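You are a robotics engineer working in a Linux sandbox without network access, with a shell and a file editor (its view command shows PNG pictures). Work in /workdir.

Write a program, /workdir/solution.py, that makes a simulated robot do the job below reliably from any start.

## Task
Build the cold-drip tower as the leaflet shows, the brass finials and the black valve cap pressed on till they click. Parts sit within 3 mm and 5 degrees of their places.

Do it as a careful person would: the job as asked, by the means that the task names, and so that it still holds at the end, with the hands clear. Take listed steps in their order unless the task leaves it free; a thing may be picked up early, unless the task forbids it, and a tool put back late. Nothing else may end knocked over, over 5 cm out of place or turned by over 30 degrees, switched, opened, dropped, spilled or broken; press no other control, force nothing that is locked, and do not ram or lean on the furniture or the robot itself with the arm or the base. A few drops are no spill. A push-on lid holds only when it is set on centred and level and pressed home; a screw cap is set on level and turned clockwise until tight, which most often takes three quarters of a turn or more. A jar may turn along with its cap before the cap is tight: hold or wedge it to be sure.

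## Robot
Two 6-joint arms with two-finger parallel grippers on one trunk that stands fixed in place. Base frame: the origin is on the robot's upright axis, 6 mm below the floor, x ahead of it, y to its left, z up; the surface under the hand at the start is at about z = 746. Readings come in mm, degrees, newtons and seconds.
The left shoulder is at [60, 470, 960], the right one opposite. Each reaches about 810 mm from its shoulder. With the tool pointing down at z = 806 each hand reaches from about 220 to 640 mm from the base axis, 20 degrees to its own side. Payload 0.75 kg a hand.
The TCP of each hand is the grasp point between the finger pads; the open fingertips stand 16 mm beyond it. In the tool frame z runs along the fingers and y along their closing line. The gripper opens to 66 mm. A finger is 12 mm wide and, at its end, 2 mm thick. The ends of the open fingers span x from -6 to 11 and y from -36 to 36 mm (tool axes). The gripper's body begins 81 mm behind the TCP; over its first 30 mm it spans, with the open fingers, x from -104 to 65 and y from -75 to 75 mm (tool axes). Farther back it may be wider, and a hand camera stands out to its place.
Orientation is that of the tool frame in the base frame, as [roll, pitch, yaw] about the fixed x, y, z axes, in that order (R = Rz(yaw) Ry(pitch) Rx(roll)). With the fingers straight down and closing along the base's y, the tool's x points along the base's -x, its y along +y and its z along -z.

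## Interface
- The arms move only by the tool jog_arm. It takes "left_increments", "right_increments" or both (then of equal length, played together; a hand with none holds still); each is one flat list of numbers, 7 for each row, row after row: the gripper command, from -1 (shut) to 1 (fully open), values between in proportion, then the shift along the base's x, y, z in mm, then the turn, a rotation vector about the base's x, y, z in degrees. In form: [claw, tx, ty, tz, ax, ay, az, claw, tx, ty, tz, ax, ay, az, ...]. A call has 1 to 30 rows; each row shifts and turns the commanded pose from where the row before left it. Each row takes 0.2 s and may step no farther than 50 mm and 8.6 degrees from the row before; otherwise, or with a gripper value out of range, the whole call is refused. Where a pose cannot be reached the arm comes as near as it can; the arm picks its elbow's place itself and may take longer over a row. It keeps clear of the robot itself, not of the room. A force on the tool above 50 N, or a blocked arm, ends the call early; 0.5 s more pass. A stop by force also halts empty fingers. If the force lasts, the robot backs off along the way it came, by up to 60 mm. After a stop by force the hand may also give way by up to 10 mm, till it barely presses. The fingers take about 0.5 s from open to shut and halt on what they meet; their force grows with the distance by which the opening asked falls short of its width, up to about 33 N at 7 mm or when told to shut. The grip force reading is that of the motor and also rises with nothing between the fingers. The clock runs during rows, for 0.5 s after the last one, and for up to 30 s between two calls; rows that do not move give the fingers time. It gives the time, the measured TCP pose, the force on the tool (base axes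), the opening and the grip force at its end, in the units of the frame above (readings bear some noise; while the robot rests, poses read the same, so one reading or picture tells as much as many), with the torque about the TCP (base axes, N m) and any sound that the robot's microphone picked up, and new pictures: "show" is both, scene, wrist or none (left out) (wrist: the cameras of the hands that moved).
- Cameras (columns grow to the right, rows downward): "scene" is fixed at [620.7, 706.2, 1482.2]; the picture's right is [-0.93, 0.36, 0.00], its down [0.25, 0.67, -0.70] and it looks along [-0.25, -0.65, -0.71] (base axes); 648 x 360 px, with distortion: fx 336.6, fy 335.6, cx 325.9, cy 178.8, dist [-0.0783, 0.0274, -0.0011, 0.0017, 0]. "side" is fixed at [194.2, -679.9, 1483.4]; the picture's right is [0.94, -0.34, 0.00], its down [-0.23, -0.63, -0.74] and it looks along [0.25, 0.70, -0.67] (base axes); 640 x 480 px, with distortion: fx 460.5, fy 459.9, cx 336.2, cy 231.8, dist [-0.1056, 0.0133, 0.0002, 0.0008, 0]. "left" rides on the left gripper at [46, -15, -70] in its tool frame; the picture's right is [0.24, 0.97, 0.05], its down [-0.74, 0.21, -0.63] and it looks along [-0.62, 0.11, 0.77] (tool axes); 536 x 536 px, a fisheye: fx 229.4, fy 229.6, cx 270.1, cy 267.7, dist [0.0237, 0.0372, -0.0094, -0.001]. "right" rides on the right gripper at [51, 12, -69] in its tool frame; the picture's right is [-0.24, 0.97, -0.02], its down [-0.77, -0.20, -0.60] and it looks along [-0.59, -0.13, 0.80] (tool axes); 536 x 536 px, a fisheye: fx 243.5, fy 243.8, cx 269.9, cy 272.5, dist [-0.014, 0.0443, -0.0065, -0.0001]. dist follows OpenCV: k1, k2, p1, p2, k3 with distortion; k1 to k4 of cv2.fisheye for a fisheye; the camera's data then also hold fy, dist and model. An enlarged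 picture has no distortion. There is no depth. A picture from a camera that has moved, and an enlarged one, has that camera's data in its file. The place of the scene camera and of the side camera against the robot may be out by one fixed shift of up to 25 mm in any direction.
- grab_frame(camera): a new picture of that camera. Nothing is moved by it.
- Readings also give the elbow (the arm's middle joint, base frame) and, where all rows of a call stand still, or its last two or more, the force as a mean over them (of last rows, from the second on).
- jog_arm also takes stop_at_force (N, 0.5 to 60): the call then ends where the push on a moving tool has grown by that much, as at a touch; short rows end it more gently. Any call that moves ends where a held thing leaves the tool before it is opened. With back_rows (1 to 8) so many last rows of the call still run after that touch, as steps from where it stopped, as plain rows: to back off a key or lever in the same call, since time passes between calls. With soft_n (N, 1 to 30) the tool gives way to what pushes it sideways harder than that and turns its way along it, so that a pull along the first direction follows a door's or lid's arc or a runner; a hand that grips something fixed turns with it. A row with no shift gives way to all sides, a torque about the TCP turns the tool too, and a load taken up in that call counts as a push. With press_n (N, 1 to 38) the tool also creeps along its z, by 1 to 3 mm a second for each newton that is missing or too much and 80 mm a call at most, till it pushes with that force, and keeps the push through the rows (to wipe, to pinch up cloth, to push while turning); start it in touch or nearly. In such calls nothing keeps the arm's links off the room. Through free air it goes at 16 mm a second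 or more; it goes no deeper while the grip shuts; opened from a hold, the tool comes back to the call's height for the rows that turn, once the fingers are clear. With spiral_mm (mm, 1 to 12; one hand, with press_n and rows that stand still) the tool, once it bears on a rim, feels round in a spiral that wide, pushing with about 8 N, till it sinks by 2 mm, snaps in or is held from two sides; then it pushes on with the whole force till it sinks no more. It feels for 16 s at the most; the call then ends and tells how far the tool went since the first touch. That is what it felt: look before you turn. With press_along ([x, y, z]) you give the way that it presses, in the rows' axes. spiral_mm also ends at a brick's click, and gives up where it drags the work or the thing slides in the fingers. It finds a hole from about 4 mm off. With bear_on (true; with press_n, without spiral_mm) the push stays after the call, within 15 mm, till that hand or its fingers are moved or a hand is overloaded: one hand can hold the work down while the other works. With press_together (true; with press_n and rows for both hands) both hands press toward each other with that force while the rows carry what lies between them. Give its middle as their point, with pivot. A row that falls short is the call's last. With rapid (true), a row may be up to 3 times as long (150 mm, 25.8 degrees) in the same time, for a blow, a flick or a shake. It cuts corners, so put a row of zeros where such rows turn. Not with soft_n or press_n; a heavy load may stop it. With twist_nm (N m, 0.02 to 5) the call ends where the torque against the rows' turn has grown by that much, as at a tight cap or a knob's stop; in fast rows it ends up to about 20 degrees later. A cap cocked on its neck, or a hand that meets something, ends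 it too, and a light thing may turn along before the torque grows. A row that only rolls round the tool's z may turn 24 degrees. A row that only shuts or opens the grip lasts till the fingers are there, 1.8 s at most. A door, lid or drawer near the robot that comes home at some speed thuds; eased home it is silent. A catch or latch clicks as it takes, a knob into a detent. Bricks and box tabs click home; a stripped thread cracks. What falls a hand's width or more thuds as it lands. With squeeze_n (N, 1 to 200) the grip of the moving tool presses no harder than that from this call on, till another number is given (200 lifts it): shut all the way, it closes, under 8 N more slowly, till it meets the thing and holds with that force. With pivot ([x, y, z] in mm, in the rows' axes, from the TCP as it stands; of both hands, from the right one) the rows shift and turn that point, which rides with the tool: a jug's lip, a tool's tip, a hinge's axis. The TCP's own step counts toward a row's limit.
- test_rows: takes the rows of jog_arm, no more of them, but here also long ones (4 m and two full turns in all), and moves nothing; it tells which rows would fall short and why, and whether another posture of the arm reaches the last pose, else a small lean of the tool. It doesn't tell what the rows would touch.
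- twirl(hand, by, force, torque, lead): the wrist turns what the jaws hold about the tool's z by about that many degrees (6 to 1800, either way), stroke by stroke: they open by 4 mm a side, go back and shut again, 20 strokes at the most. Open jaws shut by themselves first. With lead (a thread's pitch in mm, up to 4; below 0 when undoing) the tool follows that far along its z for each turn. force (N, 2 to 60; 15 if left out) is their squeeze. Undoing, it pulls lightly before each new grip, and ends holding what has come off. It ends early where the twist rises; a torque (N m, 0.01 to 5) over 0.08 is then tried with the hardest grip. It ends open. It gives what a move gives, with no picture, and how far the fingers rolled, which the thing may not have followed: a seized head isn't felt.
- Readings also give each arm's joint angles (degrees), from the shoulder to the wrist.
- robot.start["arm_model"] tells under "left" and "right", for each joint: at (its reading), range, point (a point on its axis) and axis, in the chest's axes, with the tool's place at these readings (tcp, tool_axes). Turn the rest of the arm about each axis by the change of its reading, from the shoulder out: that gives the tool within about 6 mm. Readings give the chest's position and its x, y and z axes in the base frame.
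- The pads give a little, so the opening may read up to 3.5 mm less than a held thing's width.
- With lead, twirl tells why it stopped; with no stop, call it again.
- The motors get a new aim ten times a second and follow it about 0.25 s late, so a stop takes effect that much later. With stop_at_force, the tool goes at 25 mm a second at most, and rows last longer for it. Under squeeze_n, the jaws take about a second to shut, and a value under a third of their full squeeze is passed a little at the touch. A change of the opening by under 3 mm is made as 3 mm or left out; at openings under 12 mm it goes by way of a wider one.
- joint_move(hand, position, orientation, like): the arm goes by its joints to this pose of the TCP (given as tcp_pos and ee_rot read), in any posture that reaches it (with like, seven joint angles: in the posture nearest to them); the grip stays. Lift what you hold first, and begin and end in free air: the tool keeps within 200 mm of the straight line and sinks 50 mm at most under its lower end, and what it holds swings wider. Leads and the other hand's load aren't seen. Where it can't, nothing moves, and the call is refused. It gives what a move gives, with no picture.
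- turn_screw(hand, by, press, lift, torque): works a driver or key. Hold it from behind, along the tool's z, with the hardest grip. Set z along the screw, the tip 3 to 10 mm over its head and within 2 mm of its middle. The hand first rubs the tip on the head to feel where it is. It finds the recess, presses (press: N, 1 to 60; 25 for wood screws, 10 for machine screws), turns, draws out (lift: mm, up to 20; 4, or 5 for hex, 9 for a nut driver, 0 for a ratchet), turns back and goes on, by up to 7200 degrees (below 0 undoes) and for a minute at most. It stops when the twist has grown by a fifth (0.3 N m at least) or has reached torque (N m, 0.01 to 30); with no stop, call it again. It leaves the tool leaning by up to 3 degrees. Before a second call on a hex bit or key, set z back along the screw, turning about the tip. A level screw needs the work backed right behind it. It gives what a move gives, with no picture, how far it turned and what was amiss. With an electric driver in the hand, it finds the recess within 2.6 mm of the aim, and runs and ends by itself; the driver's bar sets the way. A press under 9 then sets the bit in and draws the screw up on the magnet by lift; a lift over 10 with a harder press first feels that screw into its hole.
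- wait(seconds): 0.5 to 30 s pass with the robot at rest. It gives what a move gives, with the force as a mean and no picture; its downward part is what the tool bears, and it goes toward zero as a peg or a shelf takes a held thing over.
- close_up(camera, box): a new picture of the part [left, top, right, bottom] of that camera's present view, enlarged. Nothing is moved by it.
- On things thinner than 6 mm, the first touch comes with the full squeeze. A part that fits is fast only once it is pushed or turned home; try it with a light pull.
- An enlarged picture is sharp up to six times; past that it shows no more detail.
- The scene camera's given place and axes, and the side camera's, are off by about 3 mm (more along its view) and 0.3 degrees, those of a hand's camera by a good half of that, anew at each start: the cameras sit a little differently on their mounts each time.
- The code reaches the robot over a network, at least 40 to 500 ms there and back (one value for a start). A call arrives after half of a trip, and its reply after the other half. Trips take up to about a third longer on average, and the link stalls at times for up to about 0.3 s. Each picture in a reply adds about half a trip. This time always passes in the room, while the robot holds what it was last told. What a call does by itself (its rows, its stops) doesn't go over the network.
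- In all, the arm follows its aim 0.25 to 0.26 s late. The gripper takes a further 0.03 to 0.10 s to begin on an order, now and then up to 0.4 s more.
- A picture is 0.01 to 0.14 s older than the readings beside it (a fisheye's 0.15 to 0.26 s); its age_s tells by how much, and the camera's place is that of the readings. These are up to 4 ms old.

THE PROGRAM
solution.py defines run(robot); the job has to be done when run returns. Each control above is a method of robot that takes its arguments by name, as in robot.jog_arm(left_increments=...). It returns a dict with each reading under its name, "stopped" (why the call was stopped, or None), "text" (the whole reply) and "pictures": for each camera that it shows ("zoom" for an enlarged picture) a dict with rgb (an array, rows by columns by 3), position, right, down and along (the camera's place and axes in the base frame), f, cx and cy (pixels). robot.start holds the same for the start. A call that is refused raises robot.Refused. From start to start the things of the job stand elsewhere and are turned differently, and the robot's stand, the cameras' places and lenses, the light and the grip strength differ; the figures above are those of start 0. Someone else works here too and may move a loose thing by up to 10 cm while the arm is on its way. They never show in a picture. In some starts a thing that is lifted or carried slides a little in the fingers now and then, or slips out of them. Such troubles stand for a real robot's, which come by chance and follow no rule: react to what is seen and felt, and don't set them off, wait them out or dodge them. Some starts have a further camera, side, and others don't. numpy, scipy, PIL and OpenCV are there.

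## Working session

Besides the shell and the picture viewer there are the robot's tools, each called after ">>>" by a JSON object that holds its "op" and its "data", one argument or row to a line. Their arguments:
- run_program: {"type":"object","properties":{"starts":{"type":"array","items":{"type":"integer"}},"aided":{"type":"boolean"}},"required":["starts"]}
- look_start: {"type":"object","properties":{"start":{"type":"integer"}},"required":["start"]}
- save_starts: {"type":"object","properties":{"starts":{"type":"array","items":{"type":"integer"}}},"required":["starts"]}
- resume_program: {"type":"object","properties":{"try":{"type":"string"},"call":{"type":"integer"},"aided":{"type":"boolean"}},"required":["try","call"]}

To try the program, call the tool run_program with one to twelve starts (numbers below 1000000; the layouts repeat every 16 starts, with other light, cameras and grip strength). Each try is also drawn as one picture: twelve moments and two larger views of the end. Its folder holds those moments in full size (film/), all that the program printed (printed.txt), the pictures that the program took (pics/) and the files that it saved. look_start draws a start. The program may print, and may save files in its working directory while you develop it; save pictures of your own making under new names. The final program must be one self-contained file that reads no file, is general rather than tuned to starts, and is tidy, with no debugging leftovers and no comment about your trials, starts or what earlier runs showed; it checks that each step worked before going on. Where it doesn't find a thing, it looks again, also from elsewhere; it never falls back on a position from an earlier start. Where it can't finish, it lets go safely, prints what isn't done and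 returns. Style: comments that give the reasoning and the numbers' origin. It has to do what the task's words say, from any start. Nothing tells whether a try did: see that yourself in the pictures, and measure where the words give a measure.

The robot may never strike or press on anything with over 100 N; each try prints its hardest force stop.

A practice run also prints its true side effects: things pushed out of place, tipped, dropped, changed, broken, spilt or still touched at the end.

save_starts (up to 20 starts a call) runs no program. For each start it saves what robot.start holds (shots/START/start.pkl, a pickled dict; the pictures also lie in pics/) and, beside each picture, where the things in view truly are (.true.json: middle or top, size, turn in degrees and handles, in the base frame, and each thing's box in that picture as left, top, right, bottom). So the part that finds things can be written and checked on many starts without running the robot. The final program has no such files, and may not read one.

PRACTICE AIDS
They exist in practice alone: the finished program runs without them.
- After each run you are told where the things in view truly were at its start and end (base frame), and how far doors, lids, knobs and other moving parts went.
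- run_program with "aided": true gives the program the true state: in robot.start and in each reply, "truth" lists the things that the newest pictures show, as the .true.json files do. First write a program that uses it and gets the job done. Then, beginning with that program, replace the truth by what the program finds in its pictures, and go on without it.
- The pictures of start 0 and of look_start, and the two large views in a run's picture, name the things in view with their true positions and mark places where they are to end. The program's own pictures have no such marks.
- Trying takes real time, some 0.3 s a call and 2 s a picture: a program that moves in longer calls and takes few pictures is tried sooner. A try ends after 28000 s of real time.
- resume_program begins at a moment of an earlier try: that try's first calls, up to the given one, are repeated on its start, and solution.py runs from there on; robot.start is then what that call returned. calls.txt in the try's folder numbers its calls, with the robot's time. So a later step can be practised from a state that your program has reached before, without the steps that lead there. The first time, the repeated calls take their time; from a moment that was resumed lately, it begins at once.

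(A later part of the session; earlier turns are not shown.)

```bash
cd /workdir && cat src/h_job.py
```

```text
# ---------------------------------------------------------------- the job

# Poses of the left hand (x, y, z, azimuth toward the middle, lean); the right hand's are mirrored.
PARK = (300, 480, 1100, 0, 10)
SURVEY = [(420, 570, 1080, 60, 25), (510, 400, 1090, 0, 0), (460, 200, 1090, 20, 3), (330, 110, 1070, 0, 25),
          (340, 370, 1070, 15, 25)]
HAUNTS = [np.array([x, y, 0]) for x in (340, 590) for y in (-390, -130, 130, 390)]   # to search all within reach
PRESSED = ("finial", "cap")


def padded(points, margin):
    return np.vstack([points + margin * axis for axis in np.vstack([np.eye(3), -np.eye(3)])])


class Job:
    def __init__(self, robot):
        self.belief = Belief()
        self.arms = [Arm(robot, side, self.belief) for side in ("left", "right")]
        self.kit = Kit(self.belief, self.arms)
        self.planner = Planner(self.kit)
        self.tried, self.undone = [], []

    # ------------------------------------------------------------ getting about and looking

    def station(self, arm, x, y, z, azimuth, lean):
        return pose([x, y * arm.outward, z], tool_rotation(-azimuth * arm.outward * DEG, lean * DEG))

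    def travel(self, arm, T, roll=0.0):
        """Goes to a pose by a free way; failing that, by a high one, for which the other hand makes room if empty."""
        goal, other = arm.calibration.readings_for(T, roll), self.planner.other(arm)
        if not arm.chain.allows(goal, 2 * DEG):
            raise Trouble("out of reach")
        try:
            self.follow(arm, goal)
        except Barred:
            print("  barred") #DEV
            if not other.held:
                with suppress(Barred):
                    self.follow(other, other.chain.inverse(self.station(other, *PARK)))
            self.follow(arm, goal, self.belief.table + TALL + 50)

    def follow(self, arm, goal, height=0.0):
        for q in self.planner.route(arm, goal, height) if np.abs(goal - arm.q).max() > DEG else ():
            if arm.held and not straightens(arm.q, q):  # rows can't pass a straight wrist
                arm.glide(q)
                continue
            if not arm.held:
                with suppress(Barred):                  # the robot refuses a swing that bulges far from the straight line
                    arm.swing(q)
                    continue
            for stop in np.linspace(arm.q, q, 5)[1:]:
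                arm.swing(stop)

    def peer(self, arm, points, distance, turn, lean, worker=None, skip=0):
        """Brings a camera to where it sees the points, passing over the best places if told to; tells if it could."""
        for T in self.planner.vantages(arm, points, distance, turn, lean, worker)[skip:40:5]:
            with suppress(Barred):
                self.travel(arm, T)
                self.open_wide(arm)
                return True
        return False

    def watch(self, arm, part, worker, skip=0):
        """Brings the other hand to where it sees this one put the part in."""
        mouth = apply(self.kit.target(part), ring_points(min(part.shape.radius, POST_CIRCLE), part.entry + 5, 20)[0])
        self.peer(self.planner.other(arm), mouth, 200, 0, 50, worker, skip)

    def hover(self, arm, T, height):
        """Goes to so much above T, in the posture from which the tool can come straight down to it."""
        here, roll = arm.frame().T, 0.0
        if np.linalg.norm((T - here)[:2, 3]) < 15 and np.linalg.norm(between(here, T)[3:]) < 8 * DEG:
            return arm.line(raised(here, T[2, 3] + height - here[2, 3]))
        for level in np.linspace(0, height, 5):
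            q = arm.calibration.readings_for(raised(T, level), roll)
            roll = roll if q is None else q[3]
        self.travel(arm, raised(T, height), roll)

    def park(self, arm):
        self.travel(arm, self.station(arm, *PARK))

    def open_wide(self, arm):
        if not arm.held and self.planner.room(arm)(apply(arm.frame().T, finger_points(66))).min() > 12:
            arm.grip(66)

    def look(self, arm, parts, points=None):
        """Takes a picture and learns from it; returns the parts that it shows where they may be."""
        view = arm.view(points)
        seen = [part for part in parts if self.kit.spot(view, part)]
        REC.look(self, view, view.shown, seen) #DEV
        return seen

    def around(self, part, margin):
        """Points that enclose the part."""
        return padded(apply(part.frame().T, hull_points(part)), margin)

    def circle(self, arm, point):
        """Pictures of a place on the table from above and from two sides."""
        ring = ring_points(60, self.belief.table + 30, 30, point * [1, 1, 0])[0]
        return [arm.view() for turn, lean in ((50, 28), (0, 5), (-50, 28)) if self.peer(arm, ring, 295, turn, lean)]

    def free_arms(self, point):
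        """The empty hands that can look down on a point, the nearer one first."""
        reaches = {arm: np.linalg.norm((point - arm.chain.shoulder)[:2]) for arm in self.arms if not arm.held}
        return [arm for rank, arm in enumerate(sorted(reaches, key=reaches.get)) if not rank or reaches[arm] < 780]

    def survey(self):
        kit, views = self.kit, []
        for arm in self.arms:
            arm.swing(self.planner.aloft(arm, arm.q, 1080))
            arm.swing(arm.chain.inverse(self.station(arm, *PARK)))
        for change in np.outer((0, 1, -1), (-25, -50, -10, -10, 6)):
            for arm, station in product(self.arms, SURVEY + change):
                q = arm.chain.inverse(self.station(arm, *station))
                if q is not None:
                    with suppress(Barred):
                        arm.swing(q)
                    views.append(arm.view())
                    kit.seat_camera(views[-1])
            blank = self.belief.x.copy(), self.belief.P.copy()
            if kit.calibrate(views):
                break
            self.belief.x, self.belief.P = blank
        else:
            raise Lost("the base and the shelves are not all to be seen")
        kit.find_trays(kit.posed(views))
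        self.planner.mark_out()
        for arm, tray in zip(self.arms, kit.trays):
            for view in self.circle(arm, tray.middle()):
                arm.calibration.moved_to(view.q)
                for part in [kit.base] + kit.of("shelf") + [tray]:
                    match = kit.match(view, part)
                    if match.quality > 0.42 and match.share > 0.4:
                        kit.accept(part, match)
                views.append(view)
            self.park(arm)
        for least in (40, 0):                           # large parts first, whose details would pass for small ones
            kit.find(kit.posed(views), [part for part in kit.parts
                                        if not part.found and part.shape.height + part.shape.radius > least])
        print("missing", [p.kind for p in kit.parts if not p.found], "scale %.3f" % self.belief.scale) #DEV
        for part in kit.parts:
            if not part.found:
                self.search(part)

    def search(self, part):
        """Looks for a part that has moved or fallen: where it was last, around there, then all over the work."""
        kit, guesses = self.kit, [part.frame().T] * part.found
        last = next(other for other in [part] + kit.of(part.kind) + kit.trays if other.found).middle()
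        places = [last] + sorted(HAUNTS, key=lambda place: np.hypot(*(place - last)[:2]))
        if part.found and part.holder in self.arms:
            guesses = [T for T in (part.taken_from, kit.target(part), raised(kit.target(part), part.entry))
                       if np.hypot(*(T - guesses[0])[:2, 3]) < 15]
        if self.confirm(part, guesses):
            return
        for place in places:
            views = []
            for arm in self.free_arms(place)[::-1]:
                if not self.planner.other(arm).held:
                    self.park(self.planner.other(arm))
                views += self.circle(arm, place)
            offers = kit.candidates(kit.posed(views), part.kind, place)
            REC.search(self, part, place, views) #DEV
            if self.confirm(part, [T for merit, T in offers[:12] if merit > max(0.5, offers[0][0] - 0.4)]):
                return
        raise Lost("it is nowhere to be seen")

    def confirm(self, part, offers):
        """Settles, in enlarged pictures from two sides, which of the poses on offer the part has, if any."""
        offers, part.found = np.array(offers), False
        for _ in range(4):
            if part.found or not len(offers):
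                break
            middles = offers[:, :3, 3] + offers[:, :3, 2] * part.shape.height / 2
            close = np.linalg.norm(middles - middles[0], axis=1) < 30
            arm, hull = self.free_arms(middles[0])[0], apply(offers[0], hull_points(part))
            views = [arm.view(padded(hull, 16)) for turn in (55, -55) if self.peer(arm, hull, 250, turn, 25)]
            self.kit.identify(part, views, list(offers[close][:4]))
            REC.identified(self, part, views, offers[0]) #DEV
            offers = offers[~close]
        return part.found

    def drag(self, arm, goal):
        """Short strokes, each pulling harder by as much as the last fell behind.

        An arm that trails its command also bears down, which makes the base stick; so it must not trail far.
        """
        force, stroke = 3 * unit((goal - arm.frame().T)[:3, 3]) - 3 * UP, 8
        for _ in range(30):
            left = (goal - arm.frame().T)[:3, 3] * [1, 1, 0]
            if np.linalg.norm(left) < 6 or np.linalg.norm(force) > 20:
                break
            aim = pose(-unit(left) * max(np.linalg.norm(left) - stroke, 0)) @ goal
            arm.line(aim, 4, push=force)
            behind = (aim - arm.frame().T)[:3, 3]
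            force = np.clip(force + behind * [0.3, 0.3, 0.6], [-20, -20, -7], [20, 20, -2])
            stroke = max(20 - 2 * np.linalg.norm(behind), 8)
            print("  towed", -behind, "%.1f" % np.hypot(*force[:2]), arm.opening, arm.force) #DEV
        arm.line(arm.frame().T, push=0 * UP)

    def draw_base(self, base, towing):
        """Slides the base within easy reach of both arms, unless that has been given up, and looks at it."""
        for _ in range(3 * towing):
            shift = (self.planner.site() - base.frame().T[:3, 3]) * [1, 1, 0]
            print("shift", shift) #DEV
            if np.linalg.norm(shift) < 25:
                break
            arm, grasp = self.planner.tow(shift)
            self.approach(arm, base, grasp)
            arm.line(base.frame().T @ grasp, 2, push=-4 * UP)
            before = arm.frame().T
            self.close_on(arm, base)
            try:
                self.drag(arm, pose(shift) @ before)
            finally:
                moved = (arm.frame().T - before)[:3, 3] * [1, 1, 0]
                base.link.become(Frame(pose(moved)) @ base.frame(), spread((5, 5, 0.3), (0.1, 0.1, 6)))
            self.let_go(arm, base)
            if not self.look(arm, [base], self.around(base, 15)):
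                raise Trouble("it did not follow the hand")
        for arm in self.arms:
            self.peer(arm, self.around(base, 0)[::7] + 25 * UP, 270, 0, 30)
            if not self.look(arm, [base], self.around(base, 15)):
                raise Trouble("it is not where it was")
            self.park(arm)

    # ------------------------------------------------------------ one part

    def approach(self, arm, part, grasp):
        """Brings the open fingers to just above the grasp, looking at the part on the way."""
        lift, opening = self.planner.lift_for(part), self.planner.opening_for(part)
        self.tried = [part.frame().T @ grasp]
        arm.grip(opening if opening < 63 else 66)
        self.hover(arm, part.frame().T @ grasp, lift)
        part.link.loosen(part.slid(1.5, 1.5))
        view = arm.view(self.around(part, 12))
        if not self.kit.spot(view, part):
            REC.look(self, view, view.shown, []) #DEV
            raise Trouble("it is not where it was")
        REC.look(self, view, view.shown, [part]) #DEV
        if 180 in TILTS.get(part.kind, [180]) and not part.identified and self.kit.upturned(view, part):
            raise Trouble("it may lie the other way up")
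        arm.line(raised(part.frame().T @ grasp, lift - LIFT + 12))
        if not self.look(arm, [part], self.around(part, 6)):
            raise Trouble("it is not where it was")
        self.descend(arm, part.frame().T @ grasp, (15, 7))

    def descend(self, arm, T, heights):
        """Comes down toward T in stages, each of which corrects the last."""
        for height in heights:
            arm.line(raised(T, height), 3.5)
            if (arm.frame().T - T)[2, 3] > height + 9:
                raise Trouble("something is in the hand's way")

    def holds(self, arm, part):
        return -5 < arm.opening - GRIPS[part.kind][0] * self.belief.scale < 3      # the pads give by up to 3.5 mm

    def close_on(self, arm, part):
        arm.grip(0)
        print("  opening %.1f of %.1f" % (arm.opening, GRIPS[part.kind][0] * self.belief.scale)) #DEV
        if not self.holds(arm, part):
            raise Trouble("the fingers did not get it")

    def pick(self, arm, part, grasp):
        self.approach(arm, part, grasp)
        arm.line(part.frame().T @ grasp, 2, push=0 * UP)
        print("  at grasp", (arm.frame().T - part.frame().T @ grasp)[:3, 3]) #DEV
        self.close_on(arm, part)
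        part.pass_to(arm, spread(0, 0))
        arm.held, part.taken_from = part, part.frame().T
        aside = apply(part.link.T @ grasp, PAD)[1]      # the shutting fingers have centred it between them
        part.link.become(Frame(pose([0, -aside, 0])) @ part.link.frame(), part.doubt(1.5, 2))
        down = arm.frame().T
        arm.line(raised(down, LIFT + 15), 4)
        if not (self.in_hand(arm, part, 0) or self.in_hand(arm, part, 7)):
            arm.line(down, 3, push=0 * UP)
            part.pass_to(None, spread(0, 0))
            self.let_go(arm, part)
            raise Trouble("what the fingers got does not look like it")

    def in_hand(self, arm, part, doubt):
        """Looks at the held part, allowing that it has slid by so many mm and degrees; tells if it shows."""
        part.link.loosen(part.doubt(doubt, doubt))
        return self.look(arm, [part], self.around(part, 8 + 1.5 * doubt))

    def lay_down(self, arm, part):
        """Puts the part in the hand down on a tray."""
        planner = self.planner
        _, rest = planner.berth(arm, part, inv(part.link.T), planner.rests(arm, part), planner.room(arm, hands=False))
        if rest is None:
            rest = part.taken_from
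        self.hover(arm, rest @ inv(part.link.T), 40)
        self.in_hand(arm, part, 2.5)
        self.descend(arm, rest @ inv(part.link.T), (20, 8))
        arm.line(rest @ inv(part.link.T), 2, push=-2 * UP)
        print("  laid", part.frame().T[:3, 3], part.frame().T[:3, 2], (part.frame().T - rest)[:3, 3]) #DEV
        part.pass_to(None, part.doubt(2, 3))
        self.let_go(arm, part)

    def take(self, part):
        """Picks the part up so that it can be put in; if no grasp suits that, it is first laid down better."""
        planner = self.planner
        for _ in range(4):
            planner.mark_out()
            cost, arm, grasp = planner.choose(part, lambda arm: planner.seats(part))
            relay = planner.choose(part, lambda arm: planner.rests(arm, part)) if cost > 25 else (np.inf,)
            print(part.kind, arm and arm.side, arm and "lean %.0f" % (np.arccos(-grasp[2, 2]) / DEG), "cost %.1f %.1f" % (cost, relay[0])) #DEV
            if cost < relay[0] + 15:
                return self.pick(arm, part, grasp)
            if relay[0] == np.inf:
                break
            _, arm, grasp = relay
            self.pick(arm, part, grasp)
            self.lay_down(arm, part)
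        raise Trouble("no hand can take it and put it in")

    def let_go(self, arm, part):
        arm.held = None
        if arm.claw < 1:
            arm.grip(arm.opening + 9)
        for lift in np.array([1, 0.6, 0.3]) * (self.planner.lift_for(part) + 10):
            if self.planner.strain(arm, raised(arm.frame().T, lift), 0) < np.inf:
                arm.line(raised(arm.frame().T, lift), 5)
                break
        self.open_wide(arm)

    def marks(self, part):
        """The parts of the tower by which this one's place is told: the topmost flat one, and its guides."""
        decks = [other for other in self.kit.parts[:self.kit.parts.index(part)] if other.kind in ("base", "shelf", "lid")]
        return decks[-1:] + [guide for guide in self.kit.guides(part) if guide is not decks[-1]]

    def sight(self, part, doubt):
        """Both cameras look at the part and its place, allowing that it or the tower has shifted by so much."""
        part.link.loosen(part.doubt(doubt, doubt))
        self.kit.base.link.loosen(spread((0.5, 0.5, 0), (0, 0, 0.25)) * doubt)
        for guide in self.kit.guides(part):
            guide.link.loosen(guide.doubt(0, WOBBLE.get(guide.kind, 0) * doubt / 3))
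        seen = set()
        for arm in sorted(self.arms, key=lambda arm: arm.held is None):
            mouth = apply(self.kit.target(part), ring_points(part.shape.radius + 20, part.entry - 20, 20)[0])
            seen.update(self.look(arm, self.marks(part) + [part], np.vstack([self.around(part, 4 * doubt), mouth])))
        if part not in seen:
            raise Trouble("it does not show at its place")
        if seen == {part} and part.holder in self.arms:
            raise Astray("the tower does not show")

    def place(self, arm, part):
        kit, planner = self.kit, self.planner
        part.guides, part.entry = part.stages[0]
        _, seat = planner.berth(arm, part, inv(part.link.T), planner.seats(part), planner.room(arm, hands=False))
        if seat is None:
            self.lay_down(arm, part)
            raise Trouble("it has turned in the fingers")
        berth, tool = inv(kit.target(part)) @ seat, seat @ inv(part.link.T)
        self.watch(arm, part, tool)
        self.hover(arm, tool, kit.headroom(part) + 30 - berth[2, 3])
        floors = [entry * self.belief.scale + 12 for _, entry in part.stages[1:]] + [berth[2, 3]]
        for (part.guides, part.entry), floor in zip(part.stages, floors):
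            self.thread(arm, part, pose(rotation=berth[:3, :3]), floor)
        for settled in [part] + [kit.parts[index] for index in part.stages[0][0] if kit.parts[index].kind in WOBBLE]:
            kit.install(settled)
        self.let_go(arm, part)

    def thread(self, arm, part, turn, floor):
        """Brings the part onto its guides and down along them, to so much above its place."""
        entry, aside = part.entry * self.belief.scale, np.zeros(3)

        def tool(height):
            return pose(aside + UP * height) @ self.kit.target(part) @ turn @ inv(part.link.T)

        def miss():
            return (part.frame().T - self.kit.target(part))[:3, 3] - aside

        def sinks(height):
            for push in (0, 2.5):
                arm.line(tool(height), 2, push=-push * UP)
                print("  down %.0f" % height, miss() - UP * height, arm.force) #DEV
                if miss()[2] < height + 2.5 + (entry - height) / 15:
                    return True
            return False

        for attempt in range(9):
            if attempt in (2, 5):                       # look afresh, from higher up and from elsewhere
                arm.line(tool(entry + 35), 4)
                self.watch(arm, part, tool(0), 2 * attempt)
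            aside = 1.6 * heading(2.4 * attempt) * (attempt > 2)    # what the pictures get wrong is found by trying
            self.sight(part, 2.5)
            print("  miss", miss() - UP * entry, "tilt", part.frame().T[:2, 2] / DEG) #DEV
            arm.line(tool(entry + 10), 4)
            self.sight(part, 1)
            for _ in range(4):
                arm.line(tool(entry + 6), 2)
                arm.line(tool(entry + 2.5), 2)
                print("  near", miss() - UP * entry) #DEV
                if np.hypot(*miss()[:2]) < 1.0:
                    break
                arm.line(tool(entry + 10), 4)
            if all(sinks(height) for height in np.linspace(max(entry - 5.5, 0), floor, int((entry - floor) / 12) + 2)):
                break
            print("stuck", part.kind, miss() - UP * entry) #DEV
        else:
            raise Trouble("it does not go in")
        if floor < 1:
            arm.line(tool(0), 2, push=-2 * UP)
        print("  in", miss(), arm.force) #DEV

    def inspect(self, part, proud):
        """Sees whether the part sits at its place, or no more than so much proud of it."""
        wobble = WOBBLE.get(part.kind, 0)
        part.link.loosen(part.doubt((0, 0, 3), wobble))
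        self.kit.base.link.loosen(spread((1.5, 1.5, 0), (0, 0, 1)))
        self.sight(part, 1)
        off = between(pose(part.place), part.link.T)
        print("  left at", off / spread(1, 1)) #DEV
        if not self.kit.sits(part, proud):
            raise Trouble("it sits off its place")
        self.belief.assume(part.link.frame().J, -off, spread((0.4, 0.4, 0.7 + proud), 0.15 + wobble))   # the seats' play

    def press(self, part):
        """Bears on the part with shut fingers, harder and harder, till it clicks."""
        arm, touch = self.planner.poke(part)
        self.tried = [part.frame().T @ touch]
        self.watch(arm, part, part.frame().T @ touch)
        self.hover(arm, part.frame().T @ touch, 30)
        self.look(arm, [part], self.around(part, 12))
        arm.grip(0)
        self.descend(arm, part.frame().T @ touch, (15, 7, 2))
        for push in range(0, 80, 4):
            arm.line(raised(part.frame().T @ touch, -4), 2, push=-push * UP)
            slid = (arm.frame().T - part.frame().T @ touch)[:3, 3]
            print("  press", arm.side[0], push, slid, arm.force, arm.clicks) #DEV
            if arm.clicks or arm.force[2] > 38 or np.linalg.norm(slid) > 6:     # the stiffest fits take about 28 N
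                break
        arm.line(raised(part.frame().T @ touch, -2), 2, push=0 * UP)
        self.let_go(arm, part)

    def clicked(self):
        return any(arm.clicks for arm in self.arms)

    def fit(self, part):
        proud = part.entry / 2 if part.kind in PRESSED else 0
        if part.holder is None and self.kit.sits(part, proud):
            self.kit.install(part)
        if part.holder is None:
            self.take(part)
        if part.holder in self.arms:
            self.place(part.holder, part)
        if not proud:
            return self.inspect(part, 0)
        for _ in range(4):
            if self.clicked():
                return self.kit.install(part)
            self.inspect(part, proud)
            self.press(part)
        if not self.clicked():
            self.undone.append("a %s is on, but was not heard to click" % part.kind)

    def back_off(self, part):
        """Lifts the hands out of the work; only one that still has the part stays shut."""
        for arm in self.arms:
            if arm.held and self.holds(arm, part):
                self.in_hand(arm, part, 7)
                with suppress(Trouble):
                    arm.line(raised(arm.frame().T, part.stages[0][1] + 10))
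            elif arm.claw < 1 or self.planner.room(arm)(apply(arm.frame().T, finger_points(66))).min() < 15:
                if arm.held: print("lost at", part.frame().T[:3, 3] - UP * self.belief.table) #DEV
                self.let_go(arm, part)

    def recover(self, part, trouble, afresh):
        """After a mishap, finds what is lost. If the part lies as it did, the next try is to be made another way."""
        self.back_off(part)
        if isinstance(trouble, Astray):
            self.search(self.kit.base)
        if afresh and any(arm.held for arm in self.arms):
            self.lay_down(part.holder, part)
        if not any(arm.held for arm in self.arms):
            before = part.middle()
            self.search(part)
            if np.linalg.norm(part.middle() - before) < 8:
                self.planner.mishaps += self.tried

    def step(self, part):
        """Does one step of the leaflet, trying again after mishaps."""
        trouble, self.planner.mishaps = None, []
        for arm in self.arms:
            arm.clicks = 0
        for attempt in range(8):
            try:
                if trouble or not part.found:
                    self.recover(part, trouble, attempt in (3, 6))
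                return self.draw_base(part, attempt < 3) if part is self.kit.base else self.fit(part)
            except Trouble as latest:
                trouble = latest
                print("TROUBLE", part.kind, trouble, REC.n) #DEV
                if "no hand" in str(trouble) and attempt > 1: break #DEV
                if isinstance(trouble, Lost):
                    break
        raise trouble

    def build(self):
        if self.kit.base.found: self.survey = self.draw_base = lambda *a: 0 #DEV
        left = list(self.kit.parts)
        left = [part for part in left if part.holder is not self.kit.base] #DEV
        try:
            self.survey()
            while left:
                REC.mark(self, left[0]) #DEV
                self.step(left[0])
                left.pop(0)
        except Trouble as trouble:
            self.undone += ["%s (%s)" % (left[0].kind, trouble)] + [part.kind for part in left[1:]]
            with suppress(Trouble):
                self.back_off(left[0])
                if any(arm.held for arm in self.arms):
                    self.lay_down(left[0].holder, left[0])
        for arm in self.arms:
            with suppress(Trouble):
                self.park(arm)


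def run(robot):
    job = Job(robot)
    job = REC.resume(job) #DEV
    job.build()
    print("Not done: " + ", ".join(job.undone) if job.undone else "The tower is built.")
    _print(job.undone[:1]) #DEV
```

```bash
cd /workdir && cat src/f_arm.py src/g_plan.py
```

```text
# ---------------------------------------------------------------- moving an arm

class Trouble(Exception):
    """A step did not go as planned."""


class Barred(Trouble):
    """There is no free way to a pose; nothing has moved."""


class Astray(Trouble):
    """The tower is not where it was."""


class Lost(Trouble):
    """A part has been looked for everywhere in vain."""


class Arm:
    """Drives one arm so that its readings, not its commands, come to the wanted values."""
    GIVE = np.array([0.7, 0.24, 0.15, 0.6, 0.6, 0.6]) * DEG     # each joint's yield per N m, measured by pressing
    DEAD = np.array([0.04, 0.02, 0.04, 0.1, 0.05, 0.1]) * DEG   # a smaller turn than this is not worth asking for

    def __init__(self, robot, side, belief):
        self.robot, self.side = robot, side
        self.chain = Chain(robot.start, side)
        self.outward = np.sign(self.chain.shoulder[1])
        self.mount = inv(read_pose(robot.start, side)) @ camera_pose(robot.start["pictures"][side])
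        self.calibration = Calibration(belief, self.chain, self.mount)
        self.clicks = 0
        self.note(robot.start)
        self.aim, self.command, self.claw, self.held = self.q, self.read, 1.0, None
        self.ways = np.ones(6, int)                     # the direction in which each joint last turned
        self.bias, self.push = np.zeros(6), np.zeros(3)

    def call(self, control, **arguments):
        try:
            return getattr(self.robot, control)(**arguments)
        except self.robot.Refused as refusal:
            raise Barred(str(refusal))

    def note(self, reply):
        self.q, self.read = self.chain.read(reply, self.side), read_pose(reply, self.side)
        self.opening, self.force = reply[self.side + "_grip_width"], np.array(reply[self.side + "_ft_force"])
        self.clicks += any(sound in reply.get("heard", "") for sound in ("click", "snap"))
        self.calibration.moved_to(self.q)
        if reply.get("stopped"):                        # the robot then holds the pose that it reads
            self.aim, self.command, self.push = self.q, self.read, np.zeros(3)
            raise Trouble(reply["stopped"])

    def frame(self):
        return self.calibration.tool(self.q, self.read)

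    def bearing(self, point):
        return np.arctan2(*(point - self.chain.shoulder)[1::-1])

    def lag(self, q):
        """Reading less command at rest: droop under the arm's weight, and friction against the last turn."""
        weight = self.calibration.errors(q)[1, 6]
        droop = np.array([0, 0.28 + 0.13 * weight, 0.4, 0, 0.2, 0])
        friction = np.array([0.09, 0.27 + 0.08 * abs(weight), 0.4, 0.18, 0.21, 0.14])
        return (droop - friction * self.ways) * DEG + self.bias

    def swing(self, q):
        """Goes to a posture by the joints; this also makes the robot's commanded pose known."""
        self.ways = np.where(q > self.q, 1, -1)
        self.bias *= 0.7
        aim = q - self.lag(q)
        T = self.chain.forward(aim)
        reply = self.call("joint_move", hand=self.side, position=T[:3, 3].tolist(),
                          orientation=Rotation.from_matrix(T[:3, :3]).as_euler("xyz", degrees=True).tolist(),
                          like=np.insert(aim * self.chain.signs / DEG, 2, 0).tolist())
        self.aim, self.command, self.push = aim, T, np.zeros(3)
        self.note(reply)

    def glide(self, q):
        """Goes the way of a swing at some 10 cm a second, so that what slips out is not flung."""
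        self.ways = np.where(q > self.q, 1, -1)
        self.bias, self.push = 0.7 * self.bias, np.zeros(3)
        count = max(np.linalg.norm((self.chain.forward(q) - self.read)[:3, 3]) / 18, np.abs(q - self.q).max() / (4 * DEG))
        self.send(np.linspace(self.aim, q - self.lag(q), int(count) + 3)[1:])

    def send(self, aims):
        """Commands these joint angles, one to a row, and lets the arm come to rest."""
        rows, self.aim = [], aims[-1]
        for aim in aims:
            A, B = self.command, self.chain.forward(aim)
            shift, turn = (B - A)[:3, 3], rotvec(B[:3, :3] @ A[:3, :3].T) / DEG
            count = int(max(np.linalg.norm(shift) / 20, np.linalg.norm(turn) / 5)) + 1
            shift, turn = (shift / count).round(1), (turn / count).round(2)     # as the robot itself rounds them
            self.command = pose(A[:3, 3] + count * shift, rot(count * turn * DEG) @ A[:3, :3])
            rows += [np.r_[self.claw, shift, turn]] * count
        rows += [np.r_[self.claw, np.zeros(6)]] * 2
        for first in range(0, len(rows), 30):
            reply = self.call("jog_arm", **{self.side + "_increments": np.ravel(rows[first:first + 30]).tolist()})
            self.note(reply)
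            if "out of reach" in reply["text"]:         # the later rows were left out, so the command is unknown
                self.aim = self.q - self.lag(self.q)
                self.command = self.chain.forward(self.aim)
                self.swing(self.q)
                raise Trouble("the arm fell short")

    def line(self, T, pace=6.0, push=None):
        """Moves the true tool straight to T, pace mm to a row.

        With a push (a force in newtons) the joints are sent on by as much as they yield to it. Without
        one the tool is taken to be in free air, and what it misses by is learnt for the next move.
        """
        start, before = self.frame().T, self.q
        twist = between(start, T)
        pushed, self.push = self.push, np.zeros(3) if push is None else push
        count = int(max(np.linalg.norm(twist[:3]) / pace, np.linalg.norm(twist[3:]) / (3 * DEG),
                        np.linalg.norm(self.push - pushed) / 2)) + 2
        aims, q, wanted = [self.aim], self.q, self.q
        for t in np.arange(1, count + 1) / count:
            q = self.calibration.readings_for(nudge(start, twist * t), q[3])
            if not self.chain.allows(q, 2 * DEG):
                raise Trouble("out of reach")
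            going = np.abs(q - wanted) > self.DEAD
            self.ways = np.where(going, np.sign(q - wanted), self.ways)
            going |= (wanted != before) & ((q - wanted) * self.ways > 0)
            wanted = np.where(going, q, wanted)
            aim = wanted - self.lag(wanted)
            if push is not None or pushed.any():
                force = (pushed + (self.push - pushed) * t) @ T[:3, :3]
                aims.append(aim + self.GIVE * (force @ self.chain.jacobian(q)[:3]) / 1000)
            else:
                aims.append(np.where(going, aim, aims[-1]))
        self.send(aims[1:])
        REC.note("line", (self.side, before, wanted, aims[0], self.aim, self.q, self.ways, pace, push, self.force)) #DEV
        if push is None:
            self.bias += 0.35 * np.clip(self.q - wanted, -DEG / 2, DEG / 2) * (wanted != before)

    def grip(self, opening):
        before, self.claw = self.claw, float(np.clip(opening / 33 - 1, -1, 1))
        if self.claw != before:
            self.send([self.aim] * 2)

    def view(self, points=None):
        """A new picture from this hand; given points, enlarged so that they fill it."""
        time.sleep(0.3)                                 # a picture is up to 0.26 s old, and must be of the arm at rest
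        if points is None:
            picture = self.call("grab_frame", camera=self.side)["pictures"][self.side]
        else:
            lens = Lens(self.robot.start["pictures"][self.side])
            seen = apply(inv(self.frame().T @ self.calibration.mount.T), points)
            flat = np.clip(seen[:, :2] / np.maximum(seen[:, 2:], 1), -1.8, 1.8)
            middle, half = (flat.max(0) + flat.min(0)) / 2, max(np.ptp(flat, axis=0).max() / 2, 0.17)
            corners = lens.project(np.c_[middle + half * np.array([(-1, -1), (-1, 1), (1, -1), (1, 1)]), np.ones(4)])
            low, high = np.sort(corners, 0)[1:3]        # the enlargement spans the box's straightened corners
            box = np.r_[np.clip(low, 0, lens.size - 20), np.clip(np.maximum(high, low + 20), 20, lens.size)]
            picture = self.call("close_up", camera=self.side, box=box.astype(int).tolist())["pictures"]["zoom"]
        self.read = camera_pose(picture) @ inv(self.mount)
        return View(picture, self)


# ---------------------------------------------------------------- choosing grips, ways and viewpoints

PAD = np.array([4.0, 0.0, 9.0])         # the middle of the fingertips' pads, in tool axes
TALL = 250.0                            # height of a bottle that may stand beside the work
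TIP = np.array([9.0, 0.0, 16.0])        # the corner of the fingertips that is lowest when they lean
LIFT = 25.0                             # a part is lifted straight by this much more than frees it

# Where a part is taken: its width there, and the heights that may be used.
GRIPS = {
    "carafe": (46.4, (71,)), "dark post": (19, (70, 85, 100)), "shelf": (21.65, (0,)), "cylinder": (55, (55,)),
    "sieve": (12.8, (51,)), "dish": (58, (12,)), "pale post": (19, (55, 70, 84)), "finial": (21, (11,)),
    "tank": (54.4, (78,)), "stem": (10, (94,)), "lid": (58, (12,)), "cap": (24.2, (8,)), "base": (21.75, (0,)),
}


def skin(x, y, z, spacing):
    """Points on the faces of a box."""
    axes = [np.linspace(*span, int((span[1] - span[0]) / spacing) + 2) for span in (x, y, z)]
    points = np.stack(np.meshgrid(*axes), -1).reshape(-1, 3)
    return points[((points == points.min(0)) | (points == points.max(0))).any(1)]


# The gripper's rail, the camera, the bracket opposite it and the wrist (tool axes).
BODY = np.vstack([skin((-20, 24), (-75, 75), (-105, -71), 14), skin((30, 68), (-32, 32), (-100, -66), 12),
                  skin((-113, -38), (-22, 22), (-140, -92), 25), skin((-30, 30), (-30, 30), (-230, -105), 30)])


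def finger_points(opening):
    z = np.r_[16, 12, 8, 2, -5, np.arange(-13, -75, -8)]
    upper, lower = np.maximum(0.353 * z - 6.7, -25), np.where(z < -42, 31, 12.3 - 0.204 * z)
    inner, outer = 1.97 - 0.123 * z, np.minimum(7.9 - 0.385 * z, 25)
    return np.vstack([np.c_[x, side * (opening / 2 + y), z] for x in np.linspace(upper, lower, 5)
                      for y in (inner, outer) for side in (1, -1)])


def hand_points(opening):
    return np.vstack([BODY, finger_points(opening)])


def hull_points(part):
    shape = part.shape
    if isinstance(shape, Plate):
        face = np.vstack([shape.outline(12)[0], ring_points(35, 0, 25)[0]])
        return np.vstack([face, face + UP * shape.height]) * part.belief.scale
    return np.vstack([ring_points(radius, z, 15)[0] for radius, bottom, top in shape.hull
                      for z in np.linspace(bottom, top, int((top - bottom) / 25) + 2)]) * part.belief.scale


def straightens(a, b):
    """Whether the wrist comes to be about straight between two postures."""
    return min(b[4] * np.sign(a[4]), abs(a[4])) < 8 * DEG


def unwinding(a, b):
    """Postures between a and b that unroll the forearm; the robot finds no way past a straight wrist otherwise."""
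    return [np.r_[q[:3], 0, np.sign(q[4]) * 12 * DEG, np.clip(q[5] + q[3], -2.8, 2.8)]
            for q in (a, b) if straightens(a, b) and abs(q[3]) > 50 * DEG]


def cheapest(options, complaint):
    """What goes with the least of the costs that the options begin with."""
    cost, *rest = min(options, key=lambda option: option[0])
    if cost == np.inf:
        raise Trouble(complaint)
    return rest


class Planner:
    def __init__(self, kit):
        self.kit, self.belief = kit, kit.belief
        self.ways, self.inner, self.outer = np.eye(3), np.zeros(3), np.zeros(3)     # the work's sides, see mark_out
        self.mishaps = []                               # poses of the tool at which something went wrong

    def other(self, arm):
        return next(other for other in self.kit.arms if other is not arm)

    def intrusion(self, points, limits):
        """How deep the points lie where other things may stand: past the work's outer and far ends."""
        return np.minimum((points @ self.ways.T - limits).max(1), self.belief.table + TALL - points[:, 2])

    def mark_out(self):
        """The work reaches to a little past the trays; at need, to a hand's width past any part beside them."""
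        left, right = (tray.frame().T[:3, 3] for tray in self.kit.trays)
        along = unit((left - right) * [1, 1, 0])
        edges = np.vstack([apply(tray.frame().T, hull_points(tray)) for tray in self.kit.trays])
        parts = np.array([part.frame().T[:3, 3] for part in self.kit.parts if part.found and not part.holder])
        self.ways = np.array([along, -along, np.cross(along, UP)])
        self.inner = (edges @ self.ways.T).max(0) + 50
        self.outer = np.max([self.outer, self.inner, (parts @ self.ways.T).max(0) + 110], 0)

    def room(self, arm, skip=None, hands=True, slack=0):
        """A function that tells how far each point stays from the table, the robot, the parts and the other hand.

        The hands come and go from above, so there is no room beneath a part of the tower either.
        """
        solids = [(part.shape, part.inward(), 0 if part.holder is self.kit.base else -np.inf)
                  for part in self.kit.parts + self.kit.trays if part.found and part is not skip and part is not arm.held]
        other = self.other(arm)
        tree = cKDTree(apply(other.frame().T, hand_points(other.opening)))

        def clearance(points):
            heights, (x, y, z) = points[:, 2] - self.belief.table, (points - arm.chain.shoulder).T
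            least = np.min([np.minimum(heights, 50), slack - self.intrusion(points, self.outer),
                            outside(x - 45, z + 100), outside(np.hypot(x, y) - 130, z)], 0)     # platform, pedestal
            for shape, X, foot in solids:
                local = np.maximum(apply(X, points), [-np.inf, -np.inf, foot])
                near = (np.hypot(local[:, 0], local[:, 1]) < shape.radius + 50) & (local[:, 2] < shape.height + 50)
                if near.any():
                    least[near] = np.minimum(least[near], shape.distance(local[near]))
            return np.minimum(least, tree.query(points, distance_upper_bound=70)[0] - 15) if hands else least

        return clearance

    def strain(self, arm, T, lift):
        """How badly the arm is placed for moving straight between T and so much above it."""
        cost, roll = 0.0, 0.0
        for step, height in enumerate(np.linspace(0, lift, 4 if lift else 1)):
            q = arm.calibration.readings_for(raised(T, height), roll)
            if not arm.chain.allows(q, 5 * DEG):
                return np.inf
            both = np.array([q, q + self.belief.x[arm.calibration.joints][:6]])
            elbow, wrist = (both[:, 2].min() - arm.chain.crook) / DEG, np.abs(both[:, 4]).min() / DEG
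            if elbow < 14:
                return np.inf
            swivel = abs(q[3] - roll) / DEG if step else 0
            # A straight elbow or wrist magnifies every small correction; a rolled forearm is hard to unwind.
            cost = max(cost, (max(45 - elbow, 0) / 15) ** 2 + (max(20 - wrist, 0) / 7) ** 2 + (swivel / 20) ** 2
< truncated lines 284-293 >
....8
        return LIFT + (part.shape.radius + 10 if level else max(part.shape.height - min(GRIPS[part.kind][1]), 15))

    def grasps(self, part, floor=1.8):
        """Poses of the tool in the part's axes, with their costs; the fingertips stay above the floor given.

        A part that has fallen over is taken across its axis or from its foot, with the hand either way
        round, and less deep so as to miss the table.
        """
        flat, scale, erect = isinstance(part.shape, Plate), self.belief.scale, part.frame().T[2, 2]
        leans = np.arange(5, 76, 5) if erect > 0.8 else np.arange(36, 145, 9) if erect > -0.8 else np.arange(122, 178, 6)
        depths = (0,) if abs(erect) > 0.8 else (0, 2.5, 4.5)
        tips = finger_points(0)[finger_points(0)[:, 2] > -15] - PAD
        for lean, depth, azimuth, height in product(leans if erect > 0.8 else np.r_[leans, -leans], depths,
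                                                    (150, -30) if flat else (0,), GRIPS[part.kind][1]):
            R = tool_rotation(azimuth * DEG, lean * DEG)
            lowest = floor - (tips @ R[2]).min() if erect > 0.8 else 0
            highest = part.shape.height * scale - floor - (tips @ R[2]).max() if erect < -0.8 else np.inf
            point = (part.shape.web * scale if flat else 0) + UP * np.clip(height * scale, lowest, highest)
            grasp = pose(point - R @ PAD - [np.sign(lean) * depth, 0, 0], R)
            if part.shape.distance(apply(grasp, BODY) / scale).min() > 5:
                yield grasp, ((abs(lean) - 30) / 40) ** 2 + height / 100 + depth / 2

    def best_turn(self, arm, part, T, grasp, opening, lift, clearance):
        """The best of the turns about its own axis that leave the part the same, as (cost, angle)."""
        ahead = (heading(arm.bearing(T[:3, 3])) if abs(T[2, 2]) > 0.8 else -UP) @ T[:3, :3]
        straight = np.arctan2(ahead[1], ahead[0]) - np.arctan2(grasp[1, 2], grasp[0, 2])
        turns = np.arange(-130, 131, 10) if abs(T[2, 2]) > 0.8 else np.arange(-42, 43, 7)
        angles = np.arange(3) * 120 * DEG if isinstance(part.shape, Plate) else straight + turns * DEG
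        points, best = hand_points(opening), (np.inf, 0.0)
        regions = np.digitize(points[:, 2], (-65, -15))
        for angle in sorted(angles, key=lambda angle: abs(wrap(angle - straight))):
            cost, tool = (wrap(angle - straight) / (60 * DEG)) ** 2, turned(T, angle) @ grasp
            placed = apply(tool, points)
            if cost >= best[0] or placed[:, 2].min() < self.belief.table - 2:
                continue
            cost += self.strain(arm, tool, lift)
            cost += sum(6 * np.exp(-np.square(between(tool, U) / spread(60, 15)).sum()) for U in self.mishaps)
            if cost < best[0]:
                gaps = clearance(placed)
                gaps = np.array([gaps[regions == region].min() for region in range(3)])     # body, shanks, tips
                if (gaps > (1.5, 1, 0.3 if T[2, 2] > 0.8 else -1.5)).all():     # beside a fallen part a tip may touch down
                    best = min(best, (cost + np.square(np.maximum((15, 8, 5) - gaps, 0) / (8, 3, 3)).sum(), angle))
        return best

    def seats(self, part):
        """Poses in the tower in which the part may be let go, with their costs."""
        drops = range(0, 22, 3) if part.kind == "sieve" else (0,)       # the fingers barely fit into the cylinder
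        return [(drop / 2, raised(self.kit.target(part), drop)) for drop in drops]

    def rests(self, arm, part):
        """The same on the flat inner strip of the arm's tray, for taking a fresh hold."""
        scale, shape, flat, options = self.belief.scale, part.shape, isinstance(part.shape, Plate), []
        spots = np.array([(x, -arm.outward * y, TRAY) for x in range(-100, 101, 20) for y in (40, 70, 100)]) * scale
        spots = apply(self.kit.trays[self.kit.arms.index(arm)].frame().T, spots)
        others = np.vstack([apply(other.frame().T, hull_points(other)) for other in self.kit.parts
                            if other.found and other is not part])
        # A tenon is too narrow to stand on; a disc set down just short of on its rim tips over the right way up.
        tilts = TILTS.get(part.kind, (0, 80 if shape.height < shape.radius else 90, 180))[part.kind in ("dark post", "stem"):]
        for T, turn in [(shape.resting(tilt), turn) for tilt in tilts
                        for turn in (range(0, 120, 20) if flat else range(0, 360, 45) if tilt % 180 else (0,))]:
            poses = [pose(spot, rot(UP * (arm.bearing(spot) + turn * DEG))) @ pose(T[:3, 3] * scale, T[:3, :3])
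                     for spot in spots]
            gaps = [cKDTree(others[:, :2]).query(apply(U, hull_points(part))[:, :2])[0].min() for U in poses]
            reaches = np.linalg.norm((spots - arm.chain.shoulder)[:, :2], axis=1)
            best = (np.minimum(gaps, 50) - np.abs(reaches - 430) / 8).argmax()
            if gaps[best] > 8:
                options.append((8 * (1 - T[2, 2]) ** 2 + 2 * np.cos(turn * DEG) * T[0, 2], poses[best]))     # its head best toward the arm
        return options

    def berth(self, arm, part, grasp, goals, clearance):
        """The least cost of bringing the part to one of the goals with this grasp, and its pose there."""
        opening, options = min(GRIPS[part.kind][0] * self.belief.scale + 7, 66), [(np.inf, None)]
        for extra, T in goals:
            cost, angle = self.best_turn(arm, part, T, grasp, opening, self.kit.headroom(part) + 15, clearance)
            options.append((cost + extra, turned(T, angle)))
        return min(options, key=lambda option: option[0])

    def choose(self, part, goals):
        """The cost, the arm and the grasp that best suit both where the part is and one of goals(arm)."""
        best, T = (np.inf, None, None), part.frame().T
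        grasps = sorted(self.grasps(part), key=lambda entry: entry[1])
        for arm in self.kit.arms:
            clearance, ends = self.room(arm, skip=part, hands=False), goals(arm)
            for grasp, cost in grasps:
                if cost < best[0]:
                    taking, angle = self.best_turn(arm, part, T, grasp, self.opening_for(part), self.lift_for(part), clearance)
                    if cost + taking < best[0]:
                        cost += taking + self.berth(arm, part, grasp, ends, clearance)[0]
                        if cost < best[0]:
                            best = cost, arm, turned(pose(), angle) @ grasp
        return best

    def poke(self, part):
        """The arm, and its pose in the part's axes, for pressing on the part's top with shut fingers."""
        options = []
        for arm, lean in product(self.kit.arms, range(10, 46, 5)):
            R = tool_rotation(0, lean * DEG)
            touch = pose(UP * part.shape.height * self.belief.scale - R @ TIP, R)
            cost, angle = self.best_turn(arm, part, part.frame().T, touch, 0, 25, self.room(arm, part, hands=False))
            lever = np.linalg.norm((part.middle() - arm.chain.shoulder)[:2])
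            options.append((cost + (lean / 25) ** 2 + lever / 150, arm, turned(pose(), angle) @ touch))
        return cheapest(options, "no hand can press it")

    def site(self):
        """Where to build: a place between the trays, on a free straight way, that both arms reach with ease."""
        kit, T = self.kit, self.kit.base.frame().T
        rim = apply(T, hull_points(kit.base))
        loose = [(part.shape, part.inward()) for part in kit.parts[1:] if part.found]

        def gap(shift):
            return min([kit.level_at(rim + shift).min()]
                       + [shape.distance(apply(X, rim + shift + 20 * UP)).min() for shape, X in loose])

        # The table is known to reach as far forward as the trays' inner front corners do.
        a, b = (apply(tray.frame().T, np.array([-150, -side * 145, 0]) * self.belief.scale)
                for tray, side in zip(kit.trays, (1, -1)))
        back, least = unit(np.cross(UP, b - a)), min(gap(0) - 1, 8)
        shifts = np.array([(x, y, 0) for x in range(-240, 1, 10) for y in range(-120, 121, 10)])
        reaches = np.array([np.linalg.norm((T[:3, 3] + shifts - arm.chain.shoulder)[:, :2], axis=1) for arm in kit.arms])
        costs = (np.maximum(reaches - [[560], [590]], 0) ** 2).sum(0) / 50 + 0.1 * np.linalg.norm(shifts, axis=1)
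        best = (np.inf, np.zeros(3))
        for cost, shift in sorted(zip(costs, shifts), key=lambda entry: entry[0]):
            if cost < best[0] and (((rim + shift - a) @ back).min() > 0 or not shift.any()):
                cost += max(30 - gap(shift), 0)
                if cost < best[0] and all(gap(shift * t) > least for t in np.linspace(1, 0.1, 10)):
                    best = cost, shift
        return T[:3, 3] + best[1]

    def tow(self, shift):
        """The arm and the grasp, one fingertip in the recess and one outside, for sliding the base this far."""
        base, options = self.kit.base, []
        for arm in self.kit.arms:
            clearance = self.room(arm, skip=base, hands=False)
            for grasp, cost in self.grasps(base, self.kit.parts[1].place[2] * self.belief.scale):
                taking, angle = self.best_turn(arm, base, base.frame().T, grasp, 40, 40, clearance)
                grasp = turned(pose(), angle) @ grasp
                T = base.frame().T @ grasp
                room = min([clearance(apply(T, BODY) + t * shift).min() for t in np.linspace(0, 1, 5)]
                           + [base.shape.distance(apply(grasp, BODY) / self.belief.scale).min()])
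                cost += taking + self.strain(arm, pose(shift) @ T, 40) + (max(20 - room, 0) / 4) ** 2
                options.append((cost, arm, grasp))
        return cheapest(options, "no hand reaches it")

    def aloft(self, arm, q, height, flare=0.0):
        """A posture like q with the tool at least this high, drawn in toward the shoulder if need be.

        With a flare, a tool near the tower also moves off from it by that share of its rise.
        """
        T = arm.calibration.tool(q, arm.chain.forward(q)).T
        rise, off = max(height - T[2, 3], 0), (T - self.kit.base.frame().T)[:3, 3] * [1, 1, 0]
        T[:3, 3] += rise * UP + flare * np.clip(260 - np.linalg.norm(off), 0, min(rise, 120)) * unit(off)
        for _ in range(30):
            lifted = arm.calibration.readings_for(T, q[3])
            if lifted is not None and lifted[2] - arm.chain.crook > min(20 * DEG, q[2] - arm.chain.crook - DEG):
                return np.clip(lifted, *(arm.chain.limits + [5 * DEG, -5 * DEG]).T)
            T[:3, 3] -= 10 * heading(q[0])
        return q

    def route(self, arm, goal, least=0.0):
        """Postures that lead to the goal, by way of at least this height, with the hand and its load clear of everything."""
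        clearance = self.room(arm, slack=45)
        points = np.vstack([hand_points(arm.opening)[::2]] + ([apply(arm.held.link.T, hull_points(arm.held))] if arm.held else []))

        def tool(q):
            return arm.calibration.tool(q, arm.chain.forward(q)).T

        ends = [apply(tool(q), points) for q in (arm.q, goal)]
        rooms, low = [clearance(end).min() for end in ends], max(min(tool(q)[2, 3] for q in (arm.q, goal)), least)
        options, legs = [], {}

        def shortfall(a, b):
            worst = 0.0
            for q in np.linspace(a, b, int(np.abs((b - a) / [1, 1, 1, 3, 3, 4]).max() / (2.5 * DEG)) + 4)[1:]:
                placed = apply(tool(q), points)
                # The soft arm strays up to 3 cm under way, less so near the ends.
                wanted = min([35] + [room - 3 + 0.15 * np.linalg.norm(placed - end, axis=1).min()
                                     for room, end in zip(rooms, ends)])
                aside = np.min([np.linalg.norm((placed - end)[:, :2], axis=1) for end in ends], 0) - 25
                risk = np.minimum(aside, self.intrusion(placed, self.inner) + 35).max() / 100   # off the trays, keep plumb
                worst = max(worst, (wanted - clearance(placed).min()) / max(wanted, 5), min(risk, 0.7))
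            return worst

        ladders = [(0, ()), (0, (50,)), (0, (40, 100)), (0.4, (60,))]
        for height, (flare, rungs) in product(low + np.arange(0, 400, 40), ladders):
            up, down = ([self.aloft(arm, q, min(tool(q)[2, 3] + rung, height), flare) for rung in (*rungs, np.inf)]
                        for q in (arm.q, goal))
            stops = [arm.q]
            for q in up + unwinding(up[-1], down[-1]) + down[::-1]:
                if min(np.abs(q - stops[-1]).max(), np.abs(q - goal).max()) > DEG:
                    stops.append(q)
            ways = [(tuple(a), tuple(b)) for a, b in zip(stops, stops[1:] + [goal])]
            legs.update({way: shortfall(*np.array(way)) for way in ways if way not in legs})
            options.append((max(legs[way] for way in ways), stops[1:] + [goal]))
            if options[-1][0] < 0.1:
                break
        worst, stops = min(options, key=lambda option: option[0])
        if worst > 0.1: print("  route shortfall %.2f" % worst, np.round(rooms)) #DEV
        if worst > 0.75:
            raise Barred("no free way")
        return stops

    def vantages(self, arm, points, distance, turn, lean, worker=None):
        """Poses, best first, from which the points show past the fingers, about so far off, turned and leaning.

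        Beside a working hand's pose, the view is to be across that hand's. Else the place is not well known
        yet, and the hand stays higher than any part stands.
        """
        clearance, middle, hand, options = self.room(arm, hands=False), points.mean(0), hand_points(66), []
        solids = [(part.shape, part.inward()) for part in self.kit.parts if part.found and part.holder not in self.kit.arms]
        busy = worker is not None and cKDTree(np.vstack([apply(raised(worker, height), hand) for height in (0, 50, 100)]))
        for stretch, swerve, dip in product((1, 1.2, 1.45, 1.75), range(-45, 46, 15), (-14, -5, 5, 14, 28)):
            R = tool_rotation(arm.bearing(middle) + (turn + swerve) * DEG, (lean + dip) * DEG)
            T = pose(middle - R @ (arm.mount[:3, 3] + stretch * distance * unit([-0.2, 0, 1])), R)
            cost, placed, eye = 2 * stretch + (dip / 20) ** 2 + self.strain(arm, T, 0) / 6, apply(T, hand), apply(T, arm.mount[:3, 3])
            cost += 2 * (R[:, 1] @ worker[:3, 1]) ** 2 if busy else (swerve / 30) ** 2
            if cost < np.inf and clearance(placed).min() > 42 and (
                    busy.query(placed[::3])[0].min() > 75 if busy else placed[:, 2].min() > self.belief.table + 170):
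                hidden = [shape.hides(apply(X, points + 12 * unit(eye - middle)), apply(X, eye), 2) for shape, X in solids]
                options.append((cost + 6 * np.any(hidden, 0).mean(), T))
        return [T for _, T in sorted(options, key=lambda option: option[0])]
```

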